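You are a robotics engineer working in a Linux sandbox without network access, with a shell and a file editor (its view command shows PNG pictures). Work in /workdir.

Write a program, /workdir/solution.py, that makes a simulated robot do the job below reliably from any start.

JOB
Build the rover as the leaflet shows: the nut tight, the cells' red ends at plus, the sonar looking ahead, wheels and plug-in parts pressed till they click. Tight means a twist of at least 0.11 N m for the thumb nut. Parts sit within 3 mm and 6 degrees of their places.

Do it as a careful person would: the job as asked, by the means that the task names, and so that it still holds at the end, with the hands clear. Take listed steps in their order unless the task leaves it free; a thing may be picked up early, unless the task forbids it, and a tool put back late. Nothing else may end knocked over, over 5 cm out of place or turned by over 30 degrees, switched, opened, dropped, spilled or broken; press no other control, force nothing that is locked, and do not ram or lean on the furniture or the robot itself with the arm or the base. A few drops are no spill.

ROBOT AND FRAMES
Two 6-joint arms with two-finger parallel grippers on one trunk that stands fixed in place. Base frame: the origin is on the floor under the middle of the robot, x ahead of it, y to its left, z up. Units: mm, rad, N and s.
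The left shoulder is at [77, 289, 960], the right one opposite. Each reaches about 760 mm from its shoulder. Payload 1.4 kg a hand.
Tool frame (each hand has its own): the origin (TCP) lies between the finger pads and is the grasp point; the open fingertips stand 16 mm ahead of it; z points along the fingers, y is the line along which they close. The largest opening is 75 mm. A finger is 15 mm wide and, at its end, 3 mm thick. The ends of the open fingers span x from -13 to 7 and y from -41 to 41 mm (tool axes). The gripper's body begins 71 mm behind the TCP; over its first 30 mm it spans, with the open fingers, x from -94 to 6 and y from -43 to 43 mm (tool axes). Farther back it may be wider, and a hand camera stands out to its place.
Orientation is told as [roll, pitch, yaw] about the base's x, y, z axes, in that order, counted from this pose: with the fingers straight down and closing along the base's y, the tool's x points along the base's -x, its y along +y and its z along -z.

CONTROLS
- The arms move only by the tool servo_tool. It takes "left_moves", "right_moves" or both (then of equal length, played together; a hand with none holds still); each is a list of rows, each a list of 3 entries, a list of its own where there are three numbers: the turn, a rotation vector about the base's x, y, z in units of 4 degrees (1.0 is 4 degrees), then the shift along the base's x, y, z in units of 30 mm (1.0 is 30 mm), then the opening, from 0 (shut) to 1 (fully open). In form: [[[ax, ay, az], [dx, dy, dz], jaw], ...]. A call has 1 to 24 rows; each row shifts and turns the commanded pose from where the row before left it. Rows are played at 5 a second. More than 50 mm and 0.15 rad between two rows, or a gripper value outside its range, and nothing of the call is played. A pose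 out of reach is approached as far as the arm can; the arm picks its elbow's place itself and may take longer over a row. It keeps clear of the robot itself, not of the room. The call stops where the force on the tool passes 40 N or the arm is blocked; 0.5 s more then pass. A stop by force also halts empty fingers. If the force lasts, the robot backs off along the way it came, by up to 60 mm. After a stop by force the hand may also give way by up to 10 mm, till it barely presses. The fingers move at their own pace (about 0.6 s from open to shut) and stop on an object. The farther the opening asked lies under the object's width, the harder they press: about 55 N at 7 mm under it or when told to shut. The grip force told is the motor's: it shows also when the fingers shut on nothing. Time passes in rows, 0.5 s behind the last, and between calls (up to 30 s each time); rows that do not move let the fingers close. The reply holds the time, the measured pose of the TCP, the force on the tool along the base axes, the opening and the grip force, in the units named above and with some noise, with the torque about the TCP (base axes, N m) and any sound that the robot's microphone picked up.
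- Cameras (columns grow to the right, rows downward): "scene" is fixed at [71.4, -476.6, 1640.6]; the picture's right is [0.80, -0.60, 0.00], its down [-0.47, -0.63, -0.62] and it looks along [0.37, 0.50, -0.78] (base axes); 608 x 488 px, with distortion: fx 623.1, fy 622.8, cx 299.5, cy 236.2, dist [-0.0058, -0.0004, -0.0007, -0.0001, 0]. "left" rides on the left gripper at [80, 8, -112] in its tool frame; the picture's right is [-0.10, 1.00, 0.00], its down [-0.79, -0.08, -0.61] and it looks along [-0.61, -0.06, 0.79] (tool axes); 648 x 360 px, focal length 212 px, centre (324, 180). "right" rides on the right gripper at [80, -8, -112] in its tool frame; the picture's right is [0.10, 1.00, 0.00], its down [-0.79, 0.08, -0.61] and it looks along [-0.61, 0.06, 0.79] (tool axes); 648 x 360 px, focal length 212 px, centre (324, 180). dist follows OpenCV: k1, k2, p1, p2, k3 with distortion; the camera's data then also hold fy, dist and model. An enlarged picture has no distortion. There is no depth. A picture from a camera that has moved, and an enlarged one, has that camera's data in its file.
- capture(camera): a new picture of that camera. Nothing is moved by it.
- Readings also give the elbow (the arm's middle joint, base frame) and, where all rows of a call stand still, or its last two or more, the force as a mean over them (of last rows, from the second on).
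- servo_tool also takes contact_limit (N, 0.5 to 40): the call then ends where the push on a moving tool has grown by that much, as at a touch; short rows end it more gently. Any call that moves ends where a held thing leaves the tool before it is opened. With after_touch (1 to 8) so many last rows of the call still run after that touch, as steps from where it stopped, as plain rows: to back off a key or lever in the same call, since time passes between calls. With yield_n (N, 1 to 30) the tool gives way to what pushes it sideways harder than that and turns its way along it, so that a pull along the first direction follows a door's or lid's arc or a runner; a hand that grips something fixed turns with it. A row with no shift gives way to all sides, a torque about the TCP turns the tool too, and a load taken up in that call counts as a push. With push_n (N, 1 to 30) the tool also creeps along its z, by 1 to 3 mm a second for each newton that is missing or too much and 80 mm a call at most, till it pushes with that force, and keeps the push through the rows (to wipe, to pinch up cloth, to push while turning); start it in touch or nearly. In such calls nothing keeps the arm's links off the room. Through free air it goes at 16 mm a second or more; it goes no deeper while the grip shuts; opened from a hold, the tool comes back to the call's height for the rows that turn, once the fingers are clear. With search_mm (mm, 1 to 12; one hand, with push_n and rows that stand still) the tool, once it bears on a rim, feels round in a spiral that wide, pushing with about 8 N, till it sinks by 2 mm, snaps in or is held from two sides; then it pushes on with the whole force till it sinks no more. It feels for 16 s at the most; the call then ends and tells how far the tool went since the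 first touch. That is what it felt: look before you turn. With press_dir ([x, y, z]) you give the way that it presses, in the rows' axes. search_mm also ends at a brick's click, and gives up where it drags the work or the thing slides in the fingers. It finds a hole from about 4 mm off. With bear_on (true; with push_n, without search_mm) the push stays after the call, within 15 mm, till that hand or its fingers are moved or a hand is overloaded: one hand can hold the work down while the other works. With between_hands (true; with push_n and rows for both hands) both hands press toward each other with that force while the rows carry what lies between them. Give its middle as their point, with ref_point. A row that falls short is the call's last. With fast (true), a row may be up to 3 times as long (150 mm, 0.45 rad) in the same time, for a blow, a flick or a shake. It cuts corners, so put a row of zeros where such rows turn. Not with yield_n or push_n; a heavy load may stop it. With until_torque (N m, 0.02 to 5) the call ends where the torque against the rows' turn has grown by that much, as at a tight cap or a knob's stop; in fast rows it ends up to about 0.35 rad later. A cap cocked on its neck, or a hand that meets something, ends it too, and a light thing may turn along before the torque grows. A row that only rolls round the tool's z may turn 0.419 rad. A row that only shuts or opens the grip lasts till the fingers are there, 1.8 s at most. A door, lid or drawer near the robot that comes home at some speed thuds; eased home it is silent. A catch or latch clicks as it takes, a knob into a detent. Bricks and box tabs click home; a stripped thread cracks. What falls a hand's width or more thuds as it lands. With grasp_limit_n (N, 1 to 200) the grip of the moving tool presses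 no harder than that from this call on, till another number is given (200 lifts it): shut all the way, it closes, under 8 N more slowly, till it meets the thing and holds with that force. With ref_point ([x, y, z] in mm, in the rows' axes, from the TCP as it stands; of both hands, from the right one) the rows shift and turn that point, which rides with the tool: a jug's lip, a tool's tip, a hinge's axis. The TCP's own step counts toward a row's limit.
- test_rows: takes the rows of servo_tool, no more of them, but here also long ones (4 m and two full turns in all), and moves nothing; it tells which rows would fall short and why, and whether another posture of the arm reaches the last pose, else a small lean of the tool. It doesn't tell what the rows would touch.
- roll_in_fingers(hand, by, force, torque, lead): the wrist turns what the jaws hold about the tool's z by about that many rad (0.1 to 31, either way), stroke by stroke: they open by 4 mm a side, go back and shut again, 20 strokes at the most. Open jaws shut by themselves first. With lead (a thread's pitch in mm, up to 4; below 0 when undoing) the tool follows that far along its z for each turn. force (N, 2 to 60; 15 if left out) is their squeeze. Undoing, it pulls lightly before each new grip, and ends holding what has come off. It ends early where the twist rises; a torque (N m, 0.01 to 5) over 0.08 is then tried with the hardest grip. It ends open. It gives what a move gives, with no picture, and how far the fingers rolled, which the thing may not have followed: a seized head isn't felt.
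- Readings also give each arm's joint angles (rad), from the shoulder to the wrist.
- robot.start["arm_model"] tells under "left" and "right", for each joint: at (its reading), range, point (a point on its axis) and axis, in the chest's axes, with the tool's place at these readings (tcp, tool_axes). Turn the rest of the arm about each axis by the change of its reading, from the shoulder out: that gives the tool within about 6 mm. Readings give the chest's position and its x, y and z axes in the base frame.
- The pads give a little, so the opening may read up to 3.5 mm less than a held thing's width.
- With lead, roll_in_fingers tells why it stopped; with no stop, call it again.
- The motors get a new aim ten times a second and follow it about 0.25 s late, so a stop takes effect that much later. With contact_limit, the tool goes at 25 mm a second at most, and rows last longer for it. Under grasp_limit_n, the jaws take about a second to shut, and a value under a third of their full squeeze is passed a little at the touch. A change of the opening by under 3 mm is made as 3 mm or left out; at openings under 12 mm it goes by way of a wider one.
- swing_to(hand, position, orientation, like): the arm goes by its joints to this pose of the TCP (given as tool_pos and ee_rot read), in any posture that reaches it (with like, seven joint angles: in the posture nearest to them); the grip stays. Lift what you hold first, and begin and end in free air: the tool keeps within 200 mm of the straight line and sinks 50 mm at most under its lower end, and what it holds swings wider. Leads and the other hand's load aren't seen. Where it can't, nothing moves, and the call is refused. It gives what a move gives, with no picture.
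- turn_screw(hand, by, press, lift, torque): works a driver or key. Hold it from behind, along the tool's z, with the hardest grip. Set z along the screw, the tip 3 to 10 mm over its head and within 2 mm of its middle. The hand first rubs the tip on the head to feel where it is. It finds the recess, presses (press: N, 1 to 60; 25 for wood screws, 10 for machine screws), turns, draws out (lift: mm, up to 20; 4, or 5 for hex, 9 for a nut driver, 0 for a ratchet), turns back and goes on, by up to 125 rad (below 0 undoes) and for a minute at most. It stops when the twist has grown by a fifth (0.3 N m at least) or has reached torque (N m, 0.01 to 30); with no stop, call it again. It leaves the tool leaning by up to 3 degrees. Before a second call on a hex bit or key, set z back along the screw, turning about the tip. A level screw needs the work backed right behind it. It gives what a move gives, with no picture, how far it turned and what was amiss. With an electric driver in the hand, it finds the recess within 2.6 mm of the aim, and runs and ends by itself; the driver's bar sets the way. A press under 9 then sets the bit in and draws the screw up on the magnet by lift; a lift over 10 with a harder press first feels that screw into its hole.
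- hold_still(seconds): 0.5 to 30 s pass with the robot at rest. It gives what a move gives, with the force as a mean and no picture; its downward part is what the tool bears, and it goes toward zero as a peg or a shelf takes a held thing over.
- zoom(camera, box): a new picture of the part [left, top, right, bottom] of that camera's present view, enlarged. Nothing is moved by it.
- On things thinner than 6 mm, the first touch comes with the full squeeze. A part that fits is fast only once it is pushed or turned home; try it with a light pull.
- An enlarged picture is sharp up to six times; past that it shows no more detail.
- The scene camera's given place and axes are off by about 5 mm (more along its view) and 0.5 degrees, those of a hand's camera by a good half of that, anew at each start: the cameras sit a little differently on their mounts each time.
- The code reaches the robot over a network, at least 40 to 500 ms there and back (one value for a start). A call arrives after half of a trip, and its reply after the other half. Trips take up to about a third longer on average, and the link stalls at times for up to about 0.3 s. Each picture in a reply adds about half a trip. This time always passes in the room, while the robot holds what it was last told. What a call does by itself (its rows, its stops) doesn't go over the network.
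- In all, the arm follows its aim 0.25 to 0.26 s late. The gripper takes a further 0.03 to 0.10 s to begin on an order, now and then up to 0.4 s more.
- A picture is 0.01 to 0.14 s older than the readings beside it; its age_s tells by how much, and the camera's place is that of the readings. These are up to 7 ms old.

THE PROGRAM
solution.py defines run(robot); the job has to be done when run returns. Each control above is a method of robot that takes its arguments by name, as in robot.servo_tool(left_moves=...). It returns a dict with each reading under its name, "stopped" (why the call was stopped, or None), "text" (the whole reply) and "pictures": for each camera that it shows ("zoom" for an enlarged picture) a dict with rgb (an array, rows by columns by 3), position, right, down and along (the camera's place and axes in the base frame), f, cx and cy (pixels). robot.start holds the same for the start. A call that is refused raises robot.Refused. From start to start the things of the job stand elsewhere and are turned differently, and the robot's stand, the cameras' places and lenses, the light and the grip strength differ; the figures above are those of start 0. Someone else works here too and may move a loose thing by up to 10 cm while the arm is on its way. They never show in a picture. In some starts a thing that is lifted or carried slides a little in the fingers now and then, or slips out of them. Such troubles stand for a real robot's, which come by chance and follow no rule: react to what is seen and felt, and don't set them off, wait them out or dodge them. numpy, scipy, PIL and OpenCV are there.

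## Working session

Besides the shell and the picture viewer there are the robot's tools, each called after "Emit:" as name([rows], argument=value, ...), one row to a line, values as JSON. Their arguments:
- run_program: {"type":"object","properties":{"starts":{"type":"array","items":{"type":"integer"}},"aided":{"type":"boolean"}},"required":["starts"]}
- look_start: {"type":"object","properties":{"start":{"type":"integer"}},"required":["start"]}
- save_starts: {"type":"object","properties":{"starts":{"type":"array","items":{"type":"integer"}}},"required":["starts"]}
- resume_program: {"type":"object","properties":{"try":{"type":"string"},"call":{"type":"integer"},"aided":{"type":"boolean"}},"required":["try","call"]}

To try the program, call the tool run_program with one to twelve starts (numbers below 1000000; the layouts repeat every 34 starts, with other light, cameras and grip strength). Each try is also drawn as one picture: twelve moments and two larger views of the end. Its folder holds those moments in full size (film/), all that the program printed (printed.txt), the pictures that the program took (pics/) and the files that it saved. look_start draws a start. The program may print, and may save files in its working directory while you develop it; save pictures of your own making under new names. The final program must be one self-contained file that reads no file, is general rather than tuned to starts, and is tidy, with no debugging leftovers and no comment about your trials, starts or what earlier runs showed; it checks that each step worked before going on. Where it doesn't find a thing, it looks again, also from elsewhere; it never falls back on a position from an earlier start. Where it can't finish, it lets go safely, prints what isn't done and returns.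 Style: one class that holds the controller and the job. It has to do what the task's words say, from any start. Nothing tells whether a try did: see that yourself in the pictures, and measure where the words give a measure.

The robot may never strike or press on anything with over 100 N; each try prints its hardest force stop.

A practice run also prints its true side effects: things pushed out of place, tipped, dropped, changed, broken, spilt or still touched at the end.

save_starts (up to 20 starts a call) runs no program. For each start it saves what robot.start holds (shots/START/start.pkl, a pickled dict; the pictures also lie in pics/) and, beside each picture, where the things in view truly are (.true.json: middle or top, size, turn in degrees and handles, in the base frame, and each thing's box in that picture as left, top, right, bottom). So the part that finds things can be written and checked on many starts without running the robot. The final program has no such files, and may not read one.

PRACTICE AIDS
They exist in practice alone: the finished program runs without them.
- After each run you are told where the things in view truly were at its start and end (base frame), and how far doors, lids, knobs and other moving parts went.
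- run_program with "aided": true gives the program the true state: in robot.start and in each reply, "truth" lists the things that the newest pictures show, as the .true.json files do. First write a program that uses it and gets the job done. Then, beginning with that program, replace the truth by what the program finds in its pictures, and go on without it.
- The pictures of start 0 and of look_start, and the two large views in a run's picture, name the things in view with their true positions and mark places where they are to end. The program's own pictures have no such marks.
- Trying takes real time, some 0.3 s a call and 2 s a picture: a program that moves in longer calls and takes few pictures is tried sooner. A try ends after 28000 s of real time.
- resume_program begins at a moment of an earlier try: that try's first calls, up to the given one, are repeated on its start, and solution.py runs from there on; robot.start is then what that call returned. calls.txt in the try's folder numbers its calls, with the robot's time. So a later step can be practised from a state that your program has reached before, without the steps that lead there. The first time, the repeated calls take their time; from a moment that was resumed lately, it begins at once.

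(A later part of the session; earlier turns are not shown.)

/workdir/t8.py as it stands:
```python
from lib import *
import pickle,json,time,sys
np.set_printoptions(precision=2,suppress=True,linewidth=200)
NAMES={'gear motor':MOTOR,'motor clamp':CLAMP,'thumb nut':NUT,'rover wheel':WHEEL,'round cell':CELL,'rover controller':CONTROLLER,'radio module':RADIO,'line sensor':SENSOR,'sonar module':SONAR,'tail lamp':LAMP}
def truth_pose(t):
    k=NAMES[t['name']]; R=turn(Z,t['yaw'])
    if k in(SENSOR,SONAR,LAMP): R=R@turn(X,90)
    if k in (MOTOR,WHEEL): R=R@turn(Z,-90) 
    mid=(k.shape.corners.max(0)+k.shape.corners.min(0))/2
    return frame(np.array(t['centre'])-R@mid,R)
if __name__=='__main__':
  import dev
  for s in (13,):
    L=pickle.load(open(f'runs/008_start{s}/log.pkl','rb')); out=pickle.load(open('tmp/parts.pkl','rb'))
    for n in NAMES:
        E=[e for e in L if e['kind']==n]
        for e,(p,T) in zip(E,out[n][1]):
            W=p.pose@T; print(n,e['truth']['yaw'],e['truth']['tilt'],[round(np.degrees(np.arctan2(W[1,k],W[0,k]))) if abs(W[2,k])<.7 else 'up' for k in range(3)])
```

```bash
cd /workdir; cat src/h_plan.py src/h_station.py src/g_survey.py
```

```text
    # ------------------------------------------------------------ planning

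    def obstacles(self, *without):
        heights = self.heights(*without)
        return SimpleNamespace(close=grown(heights, 2), near=grown(heights, 6), wide=grown(heights, 14))

    def costs(self, arm, tools, opening, obstacles):
        """How awkward each tool pose is to come down to; endless where it is out of reach or meets something."""
        angles, room = self.feasible(arm, tools)
        above = tools.copy()
        above[:, 2, 3] += 30
        room = np.minimum(room, self.feasible(arm, above)[1] + 0.1)
        good = np.flatnonzero((room > 0.1) & (np.abs(angles[:, 0]) < 1.3) & (tools[:, 0, 3] > 180))
        ends, rest = hand_points(opening)
        good = good[headroom(obstacles.close, tools[good], ends) > 1]
        good = good[headroom(obstacles.near, tools[good], rest) > 4]
        wrists = links(arm, angles[good])[1][:, 3:5] - 60 * Z
        good = good[(wrists[..., 2] > obstacles.wide[cells_of(wrists)]).all(axis=1)]
        tight = ((headroom(obstacles.near, tools[good], ends) < 1) * 0.5
                 + np.clip(1 - headroom(obstacles.wide, tools[good], rest) / 15, 0, 1))
        costs = np.full(len(tools), np.inf)
        costs[good] = tight + 4 * np.maximum(0, 0.4 - room[good]) + 0.1 * np.abs(angles[good, 5])
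        return costs

    def free_spots(self, part, obstacles, count=16):
        """Places on bare table, well apart, where a part can be put down, each with a cost."""
        bare = self.bare & (obstacles.close < self.table() + 1) & ~self.kept_clear
        room = cv2.distanceTransform(bare.astype(np.uint8), cv2.DIST_L2, 3) * CELL_MM
        places = MAP_PLACES[..., :2]
        reach = np.min([np.linalg.norm(places - arm.root[:2], axis=-1) for arm in self.arms], axis=0)
        merit = (np.minimum(room, 70) - 0.5 * np.maximum(0, np.abs(reach - 350) - 70)
                 - 0.1 * np.linalg.norm(places - self.chassis[:2, 3], axis=-1))
        merit[room < np.linalg.norm(part.kind.shape.corners, axis=1).max() + 14] = -np.inf
        spots = []
        while len(spots) < count and np.isfinite(merit.max()):
            best = np.unravel_index(merit.argmax(), MAP_SHAPE)
            spots.append((np.r_[places[best], self.table()], (70 - merit[best]) / 60))
            merit[np.linalg.norm(places - places[best], axis=-1) < 45] = -np.inf
        if not spots:
            raise Setback("there is no room on the table")
        return spots

    def seating_costs(self, arm, kind, poses, hold):
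        """What tells against each seat: a weak push; for a wheel, its spin, a slant sweep and a wrist that cannot raise it."""
        angles, places = solve(arm, poses @ hold.pose)[0], poses[:, :3, 3]
        if kind is WHEEL:
            _, joints, axes = links(arm, angles)
            ways = np.cross(axes, places[:, None] - joints)
            slant = np.sum(unit(ways[:, HEADING]) * poses[:, :3, 0], axis=1)
            return np.maximum(0, 40 - np.abs(ways[:, 4, 2])) / 4 + 10 * (1 - poses[:, 2, 2]) + 4 * (1 - slant ** 2)
        return np.maximum(0, 1.35 * kind.push - self.strength(arm, angles, places, -Z)[0]) / 2 if kind.push else 0

    def whim(self, count=None):
        """Something to add to costs, so that a step that has failed is tried another way."""
        return 0.6 * self.tries * self.random.random(count)

    def best_moves(self, kind, starts, goals, goal_costs, seating, obstacles):
        """For each start pose, the cheapest way to take the part and bring it to one of the goal poses."""
        takes, puts = (np.array([variants(kind, pose) for pose in poses]) for poses in (starts, goals))
        if not seating:
            puts = puts[:, :1]
        goal_costs, puts = np.repeat(goal_costs, puts.shape[1]), puts.reshape(-1, 4, 4)
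        totals, moves = np.full(len(starts), np.inf), [None] * len(starts)
        for hold, arm in itertools.product(holds(kind, upward(starts[0]), upward(goals[0]), seating), self.arms):
            tools = takes @ hold.pose
            take = self.costs(arm, tools.reshape(-1, 4, 4), hold.width + 8, obstacles).reshape(takes.shape[:2])
            if np.isinf(take.min()):
                continue
            put = self.costs(arm, puts @ hold.pose, hold.width + (2 if seating else 8), obstacles) + goal_costs
            if seating and (good := np.isfinite(put)).any():
                put[good] += self.seating_costs(arm, kind, puts[good], hold)
            tilting = (hold.tilts[0] / 45) ** 2 + (hold.tilts[1] / (14 if seating else 45)) ** 2
            cost = take.min(axis=1) + put.min() + tilting + hold.width / 100 + self.whim()
            for k in np.flatnonzero(cost < totals):
                totals[k], moves[k] = cost[k], SimpleNamespace(
                    arm=arm, hold=hold, start=takes[k, take[k].argmin()], goal=puts[put.argmin()], seating=seating,
                    chassis=self.chassis)
        return totals, moves

    def plan(self, part, seats):
        """The first move of the shortest series that brings a part to a seat, putting it down on the way if need be.

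        With no seats, it is a move that puts the part out of the way. Where there is no such move, it is None.
        """
        kind, obstacles = part.kind, self.obstacles(part)
        spots = functools.lru_cache(None)(lambda: self.free_spots(part, obstacles))

        def onward(starts, stops):
            if not stops and not seats:
                return np.zeros(len(starts)), None
            goals, costs = staged(stops) if stops else (self.chassis @ np.array(seats), np.zeros(len(seats)))
            if not len(goals) or (not stops and upward(starts[0])[2] != 1):
                return np.full(len(starts), np.inf), [None] * len(starts)
            return self.best_moves(kind, starts, goals, costs, not stops, obstacles)

        @functools.lru_cache(None)
        def staged(stops):
            poses, costs = resting_poses(kind, np.array(stops[0]), spots())
            ways = len(variants(kind, poses[0, 0]))
            distinct = max(1, poses.shape[1] // ways)
            costs = costs + np.tile(onward(poses[:, :distinct].reshape(-1, 4, 4), stops[1:])[0].reshape(-1, distinct),
                                    poses.shape[1] // distinct)
            return poses[np.isfinite(costs)], costs[np.isfinite(costs)]

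        flat, usual = part.floor is not None, [tuple(rest) for rest in kind.rests[:2]]
        best, start = (np.inf, None), laid_flat(kind, part.pose, self.table() + part.floor) if flat else part.pose
        for length in range(0 if seats and flat else 1, 5):
            for stops in itertools.product(*[dict.fromkeys(usual + [tuple(upward(start))]), usual, usual, usual][:length]):
                ups = np.array([upward(start), *stops])
                if (ups[-1][2] == 1 or not seats) and all(a @ b >= 0 for a, b in zip(ups, ups[1:])):
                    (cost,), (move,) = onward(start[None], stops)
                    if cost + 3 * length < best[0]:
                        best = cost + 3 * length, move
            if best[0] < 3 * length + 6:
                break
        return best[1]

    # ------------------------------------------------------------ the chassis's place

    def awkwardness(self, poses):
        """How ill each pose of the chassis suits the work: both arms have to press the wheels, and one all the rest."""
        roots = np.array([arm.root[:2] for arm in self.arms])
        marks = np.einsum("nij,pj->npi", poses[:, :2], [(0, PEG, 0, 1), (0, FRONT, 0, 1), (0, AXLE, 0, 1)])
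        spans = marks[:, :, None] - roots
        levers, sideways = np.linalg.norm(spans, axis=-1), np.abs(np.einsum("nai,ni->na", spans[:, 2], poses[:, :2, 1]))
        excess = np.c_[levers[:, 0].min(axis=1) - 470, levers[:, 1].min(axis=1) - 420, levers[:, 2].max(axis=1) - 560,
                       sideways.max(axis=1) - 365, 75 - np.abs(marks[:, 2, 1])]
        return np.maximum(0, excess).sum(axis=1) / 12 + (poses[:, 0, 0] / 0.3) ** 2

    def plan_station(self):
        """The poses through which the chassis is slid to a good place, and the loose parts that are in its way."""
        loose = [part for part in self.parts if part.seat is None]
        outlines = np.array([carry(part.pose, block(part.kind.size)) for part in loose]).reshape(-1, 8, 3)
        late = np.array([part.kind not in (MOTOR, CLAMP, NUT) for part in loose], bool)
        goals = np.array([self.chassis] + [
            frame((x, y, self.chassis[2, 3]), turn(Z, heading + off)) for x in range(350, 460, 10)
            for y in range(-200, 201, 10) for heading in (-90, 90) for off in range(-20, 21, 10)])
        deck, hubs = (np.array(list(itertools.product(np.linspace(-x, x, 13), np.linspace(*y, 25), [0])))
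                      for x, y in ((58, (-130, 130)), (92, (AXLE - 30, AXLE + 30))))
        costs, best = self.awkwardness(goals) + (np.arange(len(goals)) > 0), (np.inf, [self.chassis], [])
        for k in np.argsort(costs):
            if costs[k] > best[0]:
                break
            way = gap(self.chassis, goals[k])
            if not self.bare[cells_of(carry(goals[k], np.vstack([deck, hubs])))].all() or abs(way[5]) > 2:
                continue
            count = int(np.linalg.norm(way[:3]) / 8 + abs(way[5]) * 14) + 1
            path = [nudged(self.chassis, way * share) for share in np.linspace(0, 1, count + 1)[1:]]
            local = np.array([carry(inverse(pose), outlines)[..., :2] for pose in path])
            in_way = overlap(local, (60, 132)).any(axis=0) | overlap(local[-1], (66, 136))
            in_way = in_way * (k > 0) | overlap(local[-1] - (0, AXLE), (125, 36)) & late | overlap(local[-1] - (0, AXLE), (75, 14))
            cost = costs[k] + 0.7 * in_way.sum() + count / 25
            if cost < best[0] and all(self.bare[cells_of(carry(pose, 0.9 * deck))].all() for pose in path):
                best = cost, path, list(itertools.compress(loose, in_way))
        return best[1:]

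    def keep_clear(self, path):
        """Reserve the table that the chassis sweeps, and that which the hands need beside the wheels."""
        zone = np.zeros(MAP_SHAPE, np.float32)
        for pose in path:
            stamp(zone, SimpleNamespace(bodies=[block((112, 256, 2))]), pose)
        stamp(zone, SimpleNamespace(bodies=[block((330, 70, 2), (0, AXLE, 0))]), path[-1])
        self.kept_clear = zone > 0

    def plan_drag(self, path):
        """The arm, and its tool's pose on the chassis, that holds a pair of cell clips through most of the poses."""
        obstacles, options = self.obstacles(), []
        for arm, x, y, tilt, spin in itertools.product(self.arms, (-24, 24), CELL_ROWS, range(-20, 21, 10), (0, 180)):
            hold = frame((x, y, DECK + 3), turn(Y, tilt) @ turn(Z, spin) @ DOWN) @ frame(-TIP)
            rooms = np.minimum.accumulate(self.feasible(arm, np.array(path) @ hold)[1])
            cost = self.costs(arm, shifted(self.chassis @ hold, 10 * Z)[None], 33, obstacles)[0] + (tilt / 20) ** 2
            options.append((cost + 20 * np.mean(rooms < 0.1) + 4 * np.mean(np.maximum(0, 0.4 - rooms)), arm, hold, rooms))
        cost, arm, hold, rooms = min(options, key=lambda option: option[0])
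        if not cost < 20:
            raise Setback("the chassis is out of reach")
        return arm, hold, np.array(path)[rooms >= 0.1]

    def drag(self, path):
        arm, hold, path = self.plan_drag(path)
        arm.opening = 35.0
        self.travel(arm, solve(arm, shifted(self.chassis @ hold, 45 * Z))[0], 3)
        for height in (20, 0):
            self.sight_chassis(arm, carry(self.chassis, hold[:3, 3]), 5, 2)
            self.settle(arm, shifted(self.chassis @ hold, height * Z))
        self.grip(arm, 0)
        if abs(self.width(arm) - 23.5) > 3:
            self.let_go(arm, 35)
            raise Setback("the fingers missed the chassis")
        hold = inverse(self.chassis) @ self.tool(arm)
        self.follow(arm, solve(arm, path @ hold)[0], 3)
        self.relax(arm)
        moved = self.tool(arm) @ inverse(hold)
        self.expect_chassis(moved[:2, 3], np.degrees(np.arctan2(moved[1, 0], moved[0, 0])))
        self.let_go(arm, 35)
        self.sight_chassis(arm, self.chassis[:3, 3], 8, 4)

    def station(self):
        """Slide the chassis to where the arms work well on it, first putting aside the parts that are in the way."""
        path, in_way = self.plan_station() if self.tries < 4 else ([self.chassis], [])
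        self.keep_clear(path)
        self.tell("station", path[-1][:2, 3], np.degrees(np.arctan2(path[-1][1, 0], path[-1][0, 0])), [part.kind.name for part in in_way])
        for part in in_way:
            if move := self.plan(part, []):
                self.take(part, move)
                self.put_down(part, move)
        if np.greater(apart(self.chassis, path[-1]), 1).any():
            self.drag(path)
            if np.greater(apart(self.chassis, path[-1]), (12, 6)).any():
                raise Setback("the chassis is not yet in its place")
        self.keep_clear([self.chassis])
        self.bearable = self.awkwardness(self.chassis[None])[0] + 2.5

    # ------------------------------------------------------------ finding things

    def overlook(self, arm, ahead, aside):
        """Go to a high pose from which the table is seen round a place."""
        side = np.sign(arm.root[1])
        tilt = np.clip((ahead - 360) / 6, 5, 35)
        place = (270 + 2 * tilt, side * np.clip(side * aside, 20, 460), self.table() + 335)
        self.travel(arm, solve(arm, frame(place, turn(Y, -tilt) @ DOWN))[0], 3)

    def spot_chassis(self, arm):
        """Look for the yellow deck in all that a hand's camera sees."""
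        pic = self.snap(arm, np.r_[0, 0, arm.lens.size])
        red, yellow, _ = np.moveaxis(tints(pic), -1, 0)
        for points, area in blobs(pic, (yellow > 0.85) & (red > 0.05) & (red < 0.5), self.table() + DECK, 16)[:3]:
            if area < 2500 or not 200 < np.median(points[:, 0]) < 800:
                continue
            middle, (first, second), degrees = cv2.minAreaRect(points[:, :2].astype(np.float32))
            close = self.photo(arm, np.r_[middle, self.table()], 300)
            for heading in degrees + 90 * (first > second) + np.array([0, 180]):
                before = self.chassis, self.learnt.copy()
                self.expect_chassis(middle, heading)
                if self.see_chassis(close, 25, 9):
                    return True
                self.chassis, self.learnt = before
        return False

    def find_chassis(self):
        for ahead, aside in ((480, 100), (480, -100), (400, 250), (400, -250), (560, 200), (560, -200)):
            arm = self.arms[aside < 0]
            self.overlook(arm, ahead, aside)
            if self.spot_chassis(arm):
                return
        raise Setback("the chassis is nowhere to be seen")

    def learn_tint(self, pic):
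        """The table's colour in this camera, from beside the chassis."""
        uv = self.random.uniform(0, 1, (20000, 2)) * pic.size
        beyond = (np.abs(carry(inverse(self.chassis), on_plane(pic, uv, self.table()))[:, :2]) - (50, 122)).max(axis=1)
        u, v = uv[(beyond > 10) & (beyond < 70)].astype(int).T
        samples = tints(pic)[v, u]
        pic.arm.table_tint = commonest_tint(samples, np.median(samples, axis=0))

    def size_up(self, pic, kind, place, ups, leaning=False):
        """The best fit of a kind of part that rests near a place with one of the axes up."""
        others, tries = self.scenery(pic), []
        leans = [np.zeros(3), X, Y, -X, -Y][:5 if leaning else 1]
        for up, lean in itertools.product(ups, leans):
            ways = len(variants(kind, lying(kind, up, place, 0)))
            for heading in np.arange(0, 360 / ways, 15):
                pose = nudged(lying(kind, up, place, heading), np.r_[4 * Z * lean.any(), 0.35 * lean])
                tries.append((*slide(pic, kind.shape, inverse(pic.pose) @ pose, others, 0.4 * kind.size.max() + 6, 1.0), pose))
        fits = []
        for local, _, pose in sorted(tries, key=lambda tried: -tried[1])[:10 if leaning else 4]:
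            pose[:3, 3] = on_plane(pic, pixels(pic, local[:3, 3]), pose[2, 3])
            fits.append(self.match(pic, kind.shape, pose, others, *((5, 12) if leaning else ((10, 10, 2.5), (0.7, 0.7, 12)))))
        return max(fits, key=lambda seen: seen.score)

    def convinces(self, pic, kind, seen):
        """Whether a fit shows a whole part, with its outline and, as a shadow has not, its colour."""
        if seen.score < kind.likeness + 0.08 or not within(pic, pixels(pic, carry(seen.local, kind.shape.corners)), 3).all():
            return False
        points = carry(seen.local, self.random.uniform(-0.45, 0.45, (400, 3)) * kind.size)
        paints = cast([(kind.shape, seen.local), *self.scenery(pic)], np.zeros(3), unit(points))[1]
        u, v = pixels(pic, points[paints == PAINT[kind.paint]]).astype(int).clip(0, pic.size - 1).T
        self.tell("colour", kind.name, len(u), round(painted(pic, kind.paint)[v, u].sum() / max(1, len(u)), 2))
        return painted(pic, kind.paint)[v, u].sum() >= 0.15 * len(u)

    def clues(self, pic, kind):
        """Places on the table, not taken by known things, that show about as much of a kind's colour as it has."""
        places, table, wood = [], painted(pic, "table"), painted(pic, "wood")
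        areas = np.prod(kind.size) / kind.size
        ring = np.array([turn(Z, a)[0] for a in range(0, 360, 15)]) * (0.6 * kind.size.max() + 8)
        for points, area in blobs(pic, painted(pic, kind.paint), self.table() + np.median(kind.size) / 2, 3):
            place = points.mean(axis=0)
            local = carry(inverse(pic.pose), np.vstack([place, place + ring]))
            uv = pixels(pic, local[1:])
            u, v = uv[within(pic, uv, 0)].astype(int).T
            if (0.15 * areas.min() < area < 1.3 * np.linalg.norm(areas) and 200 < place[0] < 800
                    and np.linalg.norm(local[0]) < 650 and (table | wood)[v, u].sum() > 5
                    and np.isinf(cast(self.scenery(pic), np.zeros(3), unit(local[:1]))[0][0])):
                places.append(np.r_[place[:2], self.table() + BOARD * (wood[v, u].sum() > table[v, u].sum())])
        return places

    def missing(self):
        return [kind for kind in SEARCH_ORDER if sum(part.kind is kind for part in self.parts) < len(kind.seats)]

    def gather(self, pic, any_way):
        """Take a closer look at whatever in a picture could be a missing part."""
        for kind in self.missing():
            for place in self.clues(pic, kind):
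                if kind not in self.missing() or any(np.linalg.norm(self.pose_of(part)[:2, 3] - place[:2]) < 12 for part in self.parts):
                    continue
                close = self.photo(pic.arm, place + 8 * Z, 70 + kind.size.max())
                for ups in (kind.rests[:1], kind.rests[1:])[:1 + any_way]:
                    seen = self.size_up(close, kind, place, ups)
                    self.tell("clue", kind, close, seen)
                    if self.convinces(close, kind, seen):
                        self.parts.append(Part(kind, tidied(kind, seen.pose), place[2] - self.table()))
                        break

    def oddities(self, pic, kind):
        """The pixels of the chassis that show no deck where it should be bare, or a kind's colour where nothing has it."""
        uv = 3 * np.indices(pic.size // 3).T + 1.5
        paints = cast(self.scenery(pic), np.zeros(3), rays_at(pic, uv).reshape(-1, 3))[1].reshape(uv.shape[:2])
        unlike = np.abs(PALETTE - PALETTE[PAINT[kind.paint]]).max(axis=1) > 50
        unlike[[PAINT["table"], PAINT["finger"], PAINT["unsure"]]] = False
        deck, other = (cv2.resize(cv2.erode(mask.astype(np.uint8), np.ones((3, 3))), pic.size, interpolation=cv2.INTER_NEAREST) > 0
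                       for mask in (paints == PAINT["deck"], unlike[paints]))
        return (deck & ~painted(pic, "gold")) | (other & painted(pic, kind.paint))

    def gather_strays(self, arm):
        """Find the missing parts that have come to lie on the chassis."""
        pic = self.sight_chassis(arm, self.chassis[:3, 3], 4, 2, 220)
        for kind in self.missing():
            height = self.table() + DECK + 3
            for points, area in blobs(pic, self.oddities(pic, kind), height + np.median(kind.size) / 2, 4)[:2]:
                if kind in self.missing() and area > 0.2 * np.prod(kind.size) / kind.size.max():
                    place = np.r_[points.mean(axis=0)[:2], height]
                    close = self.sight_chassis(arm, place, span=80 + kind.size.max())
                    seen = self.size_up(close, kind, place, kind.rests, leaning=True)
                    self.tell("clue", kind, close, seen)
                    if self.convinces(close, kind, seen):
                        self.parts.append(Part(kind, tidied(kind, seen.pose)))

    def scan(self, arm, any_way=False):
        """Note the bare table and the wheel rest, and find missing parts, in what a camera sees beyond its fingers."""
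        (width, height), places = arm.lens.size, MAP_PLACES + self.table() * Z
        for left in (0, 0.45 * width):
            pic = self.snap(arm, (left, 0, left + 0.55 * width, 0.55 * height))
            local = carry(inverse(pic.pose), places)
            uv = pixels(pic, local)
            shown = within(pic, uv, 1) & (local[..., 2] > 50) & (np.linalg.norm(local, axis=-1) < 800)
            on_deck = carry(inverse(self.chassis), on_plane(pic, uv[shown], self.table() + DECK / 2))
            shown[shown] = (np.abs(on_deck[:, :2]) > (62, 135)).any(axis=1)
            u, v = uv[shown].astype(int).T
            for paint, known in (("table", self.bare), ("wood", self.wood)):
                known[shown] |= cv2.morphologyEx(painted(pic, paint).astype(np.uint8), cv2.MORPH_OPEN, np.ones((5, 5)))[v, u] > 0
            self.gather(pic, any_way)

    def chart(self):
        """Guess how high all else stands: the wider a patch that is not seen to be flat, the higher."""
        known = np.zeros(MAP_SHAPE, np.float32)
        for body, pose in [(CHASSIS, self.chassis)] + [(part.kind.shape, self.pose_of(part)) for part in self.parts]:
            stamp(known, body, pose)
        self.bare = joined(self.bare | (grown(known, 16) > 0), [self.chassis[:3, 3]])
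        board = cv2.morphologyEx(self.wood.astype(np.uint8), cv2.MORPH_OPEN, np.ones((4, 4)))
        board = cv2.morphologyEx(board, cv2.MORPH_CLOSE, np.ones((25, 25))) > 0
        self.board |= joined(board, [part.pose[:3, 3] for part in self.parts if part.floor == BOARD and part.seat is None])
        behind = np.maximum.accumulate(self.bare, axis=0) | (MAP_PLACES[..., 0] > 500)
        width = cv2.distanceTransform((behind & ~self.bare & ~(self.board & self.wood)).astype(np.uint8), cv2.DIST_L2, 3) * CELL_MM
        cone = np.minimum(3.5 * np.maximum(width - 3, 0), np.where(MAP_PLACES[..., 0] > 480, 300, 100))
        for part in self.parts:
            if part.kind is WHEEL and part.floor == BOARD and part.seat is None:
                stamp(self.frames, WHEEL_FRAME, frame((*part.pose[:2, 3], BOARD), part.pose[:3, :3]))
        self.ground = np.max([cone, BOARD * self.board, self.frames], axis=0).astype(np.float32)
        self.bare &= ~self.board

    def survey(self):
        ahead, aside = self.chassis[:2, 3]
        for arm in self.arms[::-1]:
            for farther, wider in ((60, 90), (-70, 270)):
                self.overlook(arm, ahead + farther, aside + wider * np.sign(arm.root[1]))
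                self.scan(arm)
        self.chart()
```

```bash
cd /workdir; cat src/e_arm.py | sed -n 95,229p; cat ed.py; cat sol_full.py; cat devbot.py
```

```text
    """For each of an arm's postures, how near it comes to the other arm in any of that one's."""
    (mine, radii), theirs = spheres(arm, angles), spheres(other, other_angles)[0]
    reach = np.linalg.norm(mine[:, None, :, None] - theirs[None, :, None], axis=-1) - radii[:, None] - radii
    return reach.min(axis=(1, 2, 3))


def off_platform(arm, angles):
    """How far the hand and wrist keep from the platform on which the arms stand."""
    centres, radii = spheres(arm, angles)
    centres[..., 1] = np.abs(centres[..., 1])
    return np.delete(np.linalg.norm(np.maximum(0, centres - PLATFORM), axis=-1) - radii, np.s_[9:15], axis=-1).min(axis=-1)


def read_tool(reading, side):
    return frame(reading[side + "_tool_pos"], Rotation.from_euler("xyz", reading[side + "_ee_rot"]).as_matrix() @ DOWN)


# ---------------------------------------------------------------- the map of the table

CELL_MM, MAP_CORNER, MAP_SHAPE = 2.0, np.array([0.0, -800.0]), (500, 800)
MAP_PLACES = np.dstack([*(np.indices(MAP_SHAPE) + 0.5) * CELL_MM + MAP_CORNER[:, None, None], np.zeros(MAP_SHAPE)])


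def cells_of(points):
    return tuple(np.clip(((points[..., k] - MAP_CORNER[k]) / CELL_MM).astype(int), 0, MAP_SHAPE[k] - 1) for k in (0, 1))


def stamp(heights, body, pose):
    """Raise the map to the top of each of a shape's solids."""
    for corners in body.bodies:
        points = carry(pose, corners)
        outline = cv2.convexHull(((points[:, 1::-1] - MAP_CORNER[::-1]) / CELL_MM * 16 - 8).astype(np.int32))
        low = np.maximum(outline[:, 0].min(axis=0) // 16 - 1, 0)
        high = np.maximum(outline[:, 0].max(axis=0) // 16 + 2, 0)
        window = heights[low[1]:high[1], low[0]:high[0]]
        if window.size:
            mask = cv2.fillConvexPoly(np.zeros(window.shape, np.uint8), outline - 16 * low, 1, shift=4)
            window[mask > 0] = np.maximum(window[mask > 0], points[:, 2].max())


def grown(image, mm):
    n = 2 * round(mm / CELL_MM) + 1
    return cv2.dilate(image, cv2.getStructuringElement(cv2.MORPH_ELLIPSE, (n, n)))


def joined(mask, places):
    """Those patches of the map that hold one of the places."""
    labels = cv2.connectedComponents(mask.astype(np.uint8))[1]
    return mask & np.isin(labels, [labels[cells_of(place)] for place in places])


def overlap(outlines, half):
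    """Which outlines reach into the rectangle with these half sides about the origin."""
    return ((outlines.min(axis=-2) < half) & (outlines.max(axis=-2) > np.negative(half))).all(axis=-1)


def headroom(heights, poses, points):
    """How far the lowest of the points stays above the map, for each of the poses."""
    placed = np.einsum("nij,pj->npi", poses[:, :3, :3], points, optimize=True) + poses[:, None, :3, 3]
    return (placed[..., 2] - heights[cells_of(placed)]).min(axis=1, initial=np.inf)


# ---------------------------------------------------------------- ways to hold a part


def upward(pose):
    """The part's own axis that points most nearly up."""
    k = np.argmax(np.abs(pose[2, :3]))
    return np.eye(3)[k] * np.sign(pose[2, k])


def lowest(kind, up):
    return (kind.shape.corners @ up).min()


def tidied(kind, pose):
    """Of the poses in which a part looks the same, one with a side up that is listed for its kind."""
    axes = pose[:3, :3]
    if kind.round_about is not None and abs(axes[2, kind.round_about]) < 0.7:
        axis = np.eye(3)[kind.round_about]
        up = next(rest for rest in kind.rests if rest @ axis == 0)
        axes = axes @ turn(axis, np.degrees(np.arctan2(np.cross(up, axes[2]) @ axis, up @ axes[2])))
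    options = [frame(pose[:3, 3], axes @ alike) for alike in kind.alike]
    return next((p for rest in kind.rests for p in options if upward(p) @ rest > 0.5), options[0])


def variants(kind, pose):
    """The poses in which a part looks the same and has the same side up."""
    up = upward(pose)
    return np.array([pose @ frame(axes=alike) for alike in kind.alike if up @ alike @ up > 0.999])


def lying(kind, up, place, heading):
    """The pose of a part that rests with one of its axes up."""
    other = np.roll(np.abs(up), 1)
    return frame(place - lowest(kind, up) * Z, turn(Z, heading) @ np.array([other, np.cross(up, other), up]))


def laid_flat(kind, pose, height):
    """The pose nearest to the given one in which a part rests on a level at a height."""
    up = upward(pose)
    axes = Rotation.from_rotvec(np.cross(pose[:3, :3] @ up, Z)).as_matrix() @ pose[:3, :3]
    return frame((*pose[:2, 3], height - lowest(kind, up)), axes)


def resting_poses(kind, up, spots):
    """Poses of a part at each of the (place, cost) spots with each of twelve headings, and their costs."""
    poses = np.array([[lying(kind, up, place, heading) for heading in range(0, 360, 30)] for place, _ in spots])
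    return poses, np.tile([[cost] for _, cost in spots], 12)


def way_in(kind, seat):
    """The way, in the chassis's axes, that a part goes into its seat."""
    return -np.sign(seat[0, 3]) * X if kind is WHEEL else -Z


def holds(kind, first_up, second_up, seating):
    """Tool poses in a part's frame, with the width held, that suit it with the one and with the other side up."""
    result = []
    for k in kind.grips if seating else kind.table_grips:
        across = np.eye(3)[k]
        if across @ first_up or across @ second_up:
            continue
        for degrees in range(-54, 55, 3 if first_up @ second_up == 0 else 6):
            z = turn(across, degrees) @ -first_up
            tilts = angle(z, -first_up), angle(z, -second_up)
            if tilts[1] > (kind.lean if seating else 55):
                continue
            tip = z * kind.depth
            for up, tilt, rim in zip((first_up, second_up), tilts, (0, kind.rim * seating)):
                tip = tip + up * max(0, lowest(kind, up) + rim + 2 + 6 * np.sin(np.radians(tilt)) - tip @ up)
            for y in (across, -across):
                pose = frame(tip, np.array([np.cross(y, z), y, z]).T) @ frame(-TIP)
                result.append(SimpleNamespace(pose=pose, width=kind.size[k], tilts=tilts))
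    return result
def sub(f,*pairs):
    f='/workdir/src/'+f.split('/')[-1]; s=open(f).read()
    for a,b in zip(pairs[::2],pairs[1::2]):
        assert s.count(a)>=1,(f,a)
        s=s.replace(a,b)
    open(f,'w').write(s)
def func(f,name,new):
    """replace a function or method by new text"""
    import re
    f='/workdir/src/'+f.split('/')[-1]; s=open(f).read()
    m=re.search(r'^( *)(@.*\n *)?def %s\('%name,s,re.M); ind=len(m.group(1))
    e=re.compile(r'^ {0,%d}[^ \n]'%ind,re.M).search(s,s.index('\n',m.end())+1)
    end=e.start() if e else len(s); tail=s[m.start():end]; tail=tail[len(tail.rstrip('\n')):]
    open(f,'w').write(s[:m.start()]+(new.strip('\n')+tail if new.strip() else '')+s[end:])
import sys; sys.path.insert(0,'/workdir')
from devbot import *
@guarded
def run(robot):
    b,fresh=builder(robot,Dev); b.heard=''
    b.build()
from lib import *
import pickle,time
np.set_printoptions(precision=2,suppress=True,linewidth=200)
def slim(pic):
    d=dict(vars(pic)); d['rgb']=pic.rgb.astype(np.uint8); d['arm']=pic.arm.side; d.pop('slopes',0); d['fingers']=None; return d
import re,traceback,cv2
from t8 import NAMES,truth_pose
def short(text):
    return ' '.join(l for l in text.split('\n') if not re.match(r'\s*(clock|left_|right_|chest|left joints|right joints|:)',l))[:200]
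class Dev(RoverBuilder):
    verbose=True; save=True; n=0; quiet=('load',)
    def tell(self,what,*a):
        import io
        out=io.StringIO()
        with contextlib.redirect_stdout(out): self.tell2(what,*a)
        with open('log.txt','a') as f: f.write(out.getvalue())
    def halted(self,arms,reason):
        self.tell('halted',reason,[self.force(a) for a in arms]); super().halted(arms,reason)
    def match(self,pic,body,pose,others,*a,**k):
        r=super().match(pic,body,pose,others,*a,**k)
        import sys; who=sys._getframe(2).f_code.co_name if sys._getframe(1).f_code.co_name=='sought' else sys._getframe(1).f_code.co_name
        if r.score<0.55 and who in('see_part','see_seated','see_chassis'):
            nm=lambda x:next((n for n,v in FIXED.items() if getattr(v,'shape',v) is x),None) or self.width(pic.arm)
            d=slim(pic); d.pop('tints',0); d['rgb']=cv2.imencode('.png',d['rgb'])[1]
            pickle.dump((d,nm(body),pose,[(nm(x),p) for x,p in others],a,k,r.score),open('m%06.1f_%s.pkl'%(self.reading['clock'],who),'wb'))
        return r
    def recover(self):
        self.tell('recover'); super().recover()
    def note(self,reply):
        super().note(reply)
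        if reply.get('heard'): self.tell('heard',reply['heard'])
        if (t:=short(reply.get('text',''))).strip() and 'pictures' in reply and 'zoom' not in reply['pictures']:
            with open('texts.txt','a') as f: f.write('%.1f %s\n'%(reply['clock'],t))
        with open('trace.pkl','ab') as f:
            pickle.dump((reply['clock'],self.chassis.astype('f'),{a.side:(self.tool(a).astype('f'),(self.command(a)-self.motors(a)).astype('f'),self.force(a),reply[a.side+'_moment'],self.width(a),self.motors(a).astype('f')) for a in self.arms}),f)
    def bear(self,pushes,start,end):
        r=super().bear(pushes,start,end)
        a=pushes[0].arm
        if end>20: self.photo(a,self.tool(a)[:3,3],110)
        return r
    def chart(self):
        super().chart(); show_map(self)
    def tell2(self,what,*a):
        c='%6.1f %s'%(self.reading['clock'],what); F=lambda g:np.r_[g[:3],np.degrees(g[3:])].round(1)
        if what in('part','load'):
            part,pic,seen=a[:3]; ref=a[3] if what=='part' else pic.tool@part.taken
            g=gap(ref,seen.pose)
            if what=='load': g=np.kron(np.eye(2),pic.tool[:3,:3].T)@g
            print(c,part.kind.name,'%.2f'%seen.score,seen.count,F(g),'sw %.2f'%seen.swell)
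            if self.save and (what=='part' or seen.score<0.55):
                import dev; self.n+=1; cv2.imwrite('v%04d_%s.jpg'%(self.reading['clock'],what),dev.draw(pic,[(part.kind.shape,seen.local)]+self.scenery(pic,part),1))
        elif what=='clue':
            kind,pic,seen=a; import dev; self.n+=1; cv2.imwrite('v%04d_%s_%.2f.jpg'%(self.reading['clock'],kind.name.replace(' ','_'),seen.score),dev.draw(pic,[(kind.shape,seen.local)],1))
            print(c,kind.name,'%.2f'%seen.score,seen.pose[:3,3].round(),seen.pose[2,:3])
        elif what=='step': checkpoint(self,'%.0f %s'%(self.reading['clock'],a[0]))
        elif what=='plan': m=a[1]; print(c,a[0].kind.name,m.arm.side,'SEAT' if m.seating else m.goal[:2,3].round(),np.round(m.hold.tilts),m.hold.width)
        elif what=='ends':
            print(c,np.round(a[2],1)); self.n+=1; cv2.imwrite('v%03d_ends.png'%self.n,a[1].rgb[...,::-1].astype(np.uint8)); pickle.dump((a[0].pose,slim(a[1])),open('v%03d_ends.pkl'%self.n,'wb'))
        elif what=='inspect':
            part,pic,seen,miss=a; r=fit(pic,part.kind.shape,seen.local,self.scenery(pic,part),None,spread(8,2),(.7,.5,.4))
            print(c,part.kind.name,'%.2f'%seen.score,seen.count,F(miss),'loose',F(gap(part.seat,inverse(self.chassis)@pic.pose@r.pose))[:3],'sw %.2f d %.0f'%(r.swell,np.linalg.norm(r.pose[:3,3])))
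            import dev; self.n+=1; cv2.imwrite('v%04d_%s.jpg'%(self.reading['clock'],what),dev.draw(pic,[(part.kind.shape,seen.local)]+self.scenery(pic,part),1))
        elif what=='trim': print(c,int(a[0]),(1e3*a[1]).round().astype(int),(1e3*a[2]).round().astype(int))
        elif what=='grip': print(c,a[1],a[2],F(a[3]))
        elif what=='miss': print(c,F(a[1]))
        elif what=='press': print(c,a[0],a[2],short(a[3]))
        else: print(c,*a)
def all_truth(s):
    import json,glob
    T={}
    for f in glob.glob('/workdir/shots/%d/pics/*.true.json'%(s%34)):
        d=json.load(open(f)); d=d if isinstance(d,list) else d.get('things',d)
        for t in d: T[t['name'],tuple(np.round(t['centre']))]=t
    return list(T.values())
def from_truth(b,truth):
    ch=[t for t in truth if t['name']=='rover chassis'][0]
    b.learnt[60:]=*ch['centre'][:2],740,np.radians(ch['yaw']); b.chassis=b.resting_chassis()
    b.parts=[Part(NAMES[t['name']],truth_pose(t),6.*(NAMES[t['name']] in (WHEEL,CELL))) for t in truth if t['name'] in NAMES]
    for p in b.parts: p.pose=tidied(p.kind,p.pose)
    b.ground[:]=0; b.bare[:]=False
    xs=np.array([p.pose[:2,3] for p in b.parts]); lo,hi=cells_of(xs.min(0)-15),cells_of(xs.max(0)+15); b.bare[lo[0]:hi[0],lo[1]:hi[1]]=True
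    g=np.full(MAP_SHAPE,-999,np.float32)
    for t in truth:
        T=frame((*t['centre'][:2],0),turn(Z,t.get('yaw',0)))
        if t['name']=='wheel rest': stamp(g,shape([(block((150,130,12)),'wood')]),T)
    lf=[t for t in truth if t['name']=='leaflet']
    T=frame((*lf[0]['centre'][:2],0),turn(Z,lf[0]['yaw'])) if lf else frame((ch['centre'][0]+230,ch['centre'][1],0),turn(Z,-90))
    for k in range(12): stamp(g,shape([(block((390,10,2*min(275,30*k+30)),(0,-45+9*k,0)),'wood')]),T)
    b.ground=np.maximum(b.ground,g)
def guarded(f):
    def run(robot):
        try: f(robot)
        except Exception: print(''.join(traceback.format_exc().split('\n  File')[-3:])[-900:])
    return run
import glob,os
class Counting:
    def __init__(s,robot,n=0): s.r=robot; s.n=n; s.start=robot.start; s.Refused=robot.Refused
    def __getattr__(s,k):
        f=getattr(s.r,k)
        def g(**kw): s.n+=1; return f(**kw)
        return g
FIXED={k.name:k for k in LEAFLET_ORDER}; FIXED['chassis']=CHASSIS
def checkpoint(b,label=''):
    class P(pickle.Pickler):
        def persistent_id(s,o): return next((n for n,k in FIXED.items() if k is o),None)
    d={k:v for k,v in vars(b).items() if k not in('robot','reading')}
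    with open('ck_%d_%.1f.pkl'%(b.robot.n,b.reading['clock']),'wb') as f: P(f).dump(d)
    print('CK',b.robot.n,label)
def builder(robot,cls,runs=None):
    """a fresh builder, or one restored from the checkpoint that matches a resumed moment"""
    if robot.start['clock']<1: return cls(Counting(robot)),True
    class U(pickle.Unpickler):
        def persistent_load(s,n): return FIXED[n]
    fs=sorted(glob.glob('/workdir/runs/%s/ck_*.pkl'%(runs or '*_'+os.getcwd().split('_')[-1])))
    f=min(fs[::-1],key=lambda f:abs(float(f.split('_')[-1][:-4])-robot.start['clock']))
    b=cls.__new__(cls); vars(b).update(U(open(f,'rb')).load()); b.robot=Counting(robot,int(f.split('_')[-2])); patch(b); b.reading=dict(robot.start); print('from',f,robot.start['clock']); return b,False
def start_no(): return int(re.search(r'start(\d+)',os.getcwd()).group(1))
def aided_setup(b):
    from_truth(b,all_truth(start_no()))
    for arm in b.arms: b.swing(arm,b.motors(arm))
    for arm in b.arms:
        b.travel(arm,solve(arm,frame((300,np.sign(arm.root[1])*170,1030),turn(Y,-10)@DOWN))[0],3)
        assert b.learn_mount(arm) and b.calibrate(arm)
    checkpoint(b,'calibrated')
def fit_part(b,p):
    for _ in range(4):
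        seats=[s for s in p.kind.seats if not any(q.seat is not None and q.kind is p.kind and apart(q.seat,s)[0]<5 for q in b.parts)]
        m=b.plan(p,seats); print('PLAN',p.kind.name,m and (m.arm.side,m.seating,np.round(m.hold.tilts),m.hold.width))
        b.take(p,m)
        if m.seating: r=b.seat(p,m); checkpoint(b,p.kind.name); return r
        b.put_down(p,m)

def show_map(b,name='map.png'):
    h=b.heights()-b.table(); im=cv2.applyColorMap((np.sqrt(np.clip(h,0,300)/300)*255).astype(np.uint8),cv2.COLORMAP_JET); im[b.bare&(h<1)]=(120,170,120); cv2.imwrite(name,im[::-1,::-1])
def setup(b):
    for arm in b.arms: b.swing(arm,b.motors(arm))
    b.find_chassis()
    for arm in b.arms:
        b.overlook(arm,420,b.chassis[1,3]+np.sign(arm.root[1])*200)
        assert b.learn_mount(arm) and b.calibrate(arm)
    b.survey(); show_map(b); T=all_truth(start_no())
    err=[min(np.linalg.norm(truth_pose(t)[:2,3]-p.pose[:2,3]) for t in T if NAMES.get(t['name']) is p.kind) for p in b.parts]
    print('missing',[k.name for k in b.missing()],'worst %.0f'%max(err),'|',', '.join(b.cl))
    checkpoint(b,'surveyed')
def load_ck(f,cls=None):
    class U(pickle.Unpickler):
        def persistent_load(s,n): return FIXED[n]
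    cls=cls or Dev; b=cls.__new__(cls); vars(b).update(U(open(glob.glob(f)[0],'rb')).load()); return b

def patch(b):
    for k,v in dict(bearable=99.,tries=0,frames=np.zeros(MAP_SHAPE,np.float32)).items(): vars(b).setdefault(k,v)
    for p in b.parts:
        if p.seat is not None: p.seat=min(p.kind.seats,key=lambda s:apart(s,p.seat)[0])
```

```bash
cd /workdir; cat lg.sh; cat runs/065_start6/printed.txt | tail -22; ./lg.sh 065_start6 900 1500 | cut -c1-130 | head -120
```

```text
#!/bin/bash
# lg.sh RUN from to : condensed log
awk -v a=${2:-0} -v b=${3:-99999} '($1=="CK" && $3>=a && $3<=b) || ($1!="CK" && $1>=a && $1<=b)' /workdir/runs/$1*/log.txt | grep -v " load \| trim \| floor " | awk '/ miss /{m=$0;n++;next} {if(m!=""){print m" (x"n")";m="";n=0} print}' | sed 's/  */ /g; s/\[ /[/g' | cut -c1-130
Setback (mount the thumb nut): stopped in row 6 (left hand): the held thing left the tool; the commanded pose is now the measured one.
Setback (mount the thumb nut): the thumb nut slipped out of the fingers.
Setback (mount the wheel): the wheel does not go in.
Setback (bring the chassis within reach): there is no room to put the wheel down.
Setback (bring the chassis within reach): there is no room to put the wheel down.
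Setback (bring the chassis within reach): there is no room to put the wheel down.
Setback (bring the chassis within reach): there is no room to put the wheel down.
Setback (bring the chassis within reach): stopped in row 6 (left hand): the force on the tool passed its limit at 40 N (the readings are from after the stop); the commanded pose is now the measured one.
Setback (bring the chassis within reach): there is no room to put the wheel down.
Setback (bring the chassis within reach): there is no room to put the wheel down.
Not done: bring the chassis within reach, and what follows that in the leaflet.
 909.7 twist True 15 0.08 18.7 
 921.1 inspect thumb nut 0.86 178 [-0.7 0.5 -0.1 -0.5 -0.7 -0.2] loose [-1.6 1.5 -2. ] sw 0.07 d 153
 949.8 twist True 15 0.07 18.3 
 961.2 inspect thumb nut 0.79 178 [-0.7 0.4 -0.2 -1.2 -0. 0.3] loose [-2. 1.7 -3. ] sw 0.12 d 154
 990.5 twist True 15 0.08 18.3 
1001.9 inspect thumb nut 0.84 178 [-0.8 0.6 -0.8 -0.9 -0.7 -0.3] loose [-2. 1.7 -3.2] sw 0.12 d 154
1030.5 twist True 15 0.09 18.7 
1042.0 inspect thumb nut 0.78 178 [-0.7 0.4 -0.9 -1.2 -0.4 0.2] loose [-2.1 1.9 -3.9] sw 0.13 d 154
1069.0 twist True 15 0.07 18.3 
1080.5 inspect thumb nut 0.72 178 [-0.4 0.3 -0.9 -0.9 -0.7 -0.5] loose [-1.8 1.6 -3.7] sw 0.09 d 154
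1107.4 twist True 15 0.08 18.3 
1118.7 inspect thumb nut 0.82 178 [-0.8 0.5 -1.8 -0.8 -0.1 -0.1] loose [-2.3 2. -4.9] sw 0.17 d 155
1139.4 twist True 10 0.29 18.3 
1154.5 inspect thumb nut 0.90 177 [-0.5 0.4 -1.8 -0.2 0.7 0.1] loose [-1.1 1. -3.6] sw 0.02 d 191
CK 636 1154 mount the wheel
1154.5 plan wheel left SEAT [0. 0.] 43.0
1171.7 part wheel 0.92 520 [-1.5 2.2 0.1 -0.1 0.2 0. ] sw 0.19
1178.2 part wheel 0.91 500 [0.2 -0.7 0.8 -0.1 0.2 -0. ] sw 0.20
1185.0 grip 43.0 42.1 [-0.1 0. -2.7 0. -0.2 -0. ]
1198.2 miss [-8. 3.9 3.2 -0.5 -0. -0.1] (x4)
1205.1 slid 0.88 [0.3 0.6 0.8 0.4 0. -0.1]
1227.5 miss [8.4 0.3 0. 0.3 1.1 -5.7] (x10)
1227.5 force [-2.42 2. 0.76] [376.71 93.03]
1233.9 inspect wheel 0.93 465 [-3.5 0.1 -0.2 0. -1.4 -4.2] loose [-3.3 0. -0.8] sw 0.11 d 181
CK 686 1234 mount the wheel
1233.9 plan wheel left SEAT [6. 6.] 43.0
1242.8 part wheel 0.55 479 [-0.8 0. 1.2 -0.4 0.2 -1.5] sw 0.34
1246.1 part wheel 0.40 479 [1. -0.2 1.2 -0.4 0.2 -1.4] sw 0.24
1251.4 grip 43.0 42.5 [-0.3 0. 1.5 -0. -0. 0. ]
1253.8 slid 0.9 [-1.6 -2.5 4.9 0.7 -0.4 2.7]
1264.8 miss [6.8 -5.2 2.4 -0.4 0.6 0. ] (x3)
1272.2 slid 0.91 [0. 0.2 0.4 -0.5 0. -0.2]
1280.9 miss [0.3 1.8 1.3 0.3 1.5 -0.6] (x6)
1280.9 force [-2.45 1.47 0.27] [375.65 95.28]
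1292.5 miss [5.8 -4.7 2.8 0.7 -0.5 0.2] (x4)
1299.4 slid 0.9 [0. -0. -1. -0.4 0. -1.5]
1318.3 miss [0.1 1.1 2. 1. 0.8 -1.4] (x10)
1318.3 force [-2.63 1.67 0.41] [375.07 95.14]
1329.8 miss [8.2 -4.9 3.4 0.3 -0.2 -0.1] (x4)
1336.2 slid 0.9 [0.2 -1.5 7.1 -1.1 -0. -0.5]
1354.3 miss [-0.9 -0.7 0.6 -2.3 -3.4 3.6] (x9)
1354.3 force [-0.22 -0.55 0.48] [375.33 96.02]
1363.3 miss [8.3 -6.8 3.2 -0.5 0.4 -0.4] (x3)
1370.1 slid 0.85 [0.2 -0.8 4.2 -1.1 -0. 0.1]
1380.6 miss [-0.2 3.1 4.5 0.9 0.9 -0.1] (x7)
1380.6 force [-1.29 0.33 0.93] [375.72 96.52]
1392.5 miss [7.4 -5.7 2.1 0.4 -0.7 -0.3] (x4)
1399.4 slid 0.84 [0.1 -0.2 0.6 -1. -0. 0.1]
1420.0 miss [-1.1 10.4 3.9 -10.6 -18.5 12.1] (x10)
1420.0 force [2.19 -2.6 2.62] [376.22 98.17]
1442.7 miss [8.6 -5.4 4.3 0.5 0.2 -0.5] (x8)
1449.4 slid 0.86 [-0.1 1.1 -0.3 -0.4 -0. -0.7]
1470.5 miss [-0.1 0.1 3.5 3.7 3.5 -0.2] (x10)
1470.5 force [0.2 -0.1 0.8] [374.47 103.53]
1484.5 miss [6.3 -7.2 1.5 -0.3 -0.3 0.4] (x5)
1491.4 slid 0.83 [-0. 0.3 0.4 -0.1 -0. 0. ]
```

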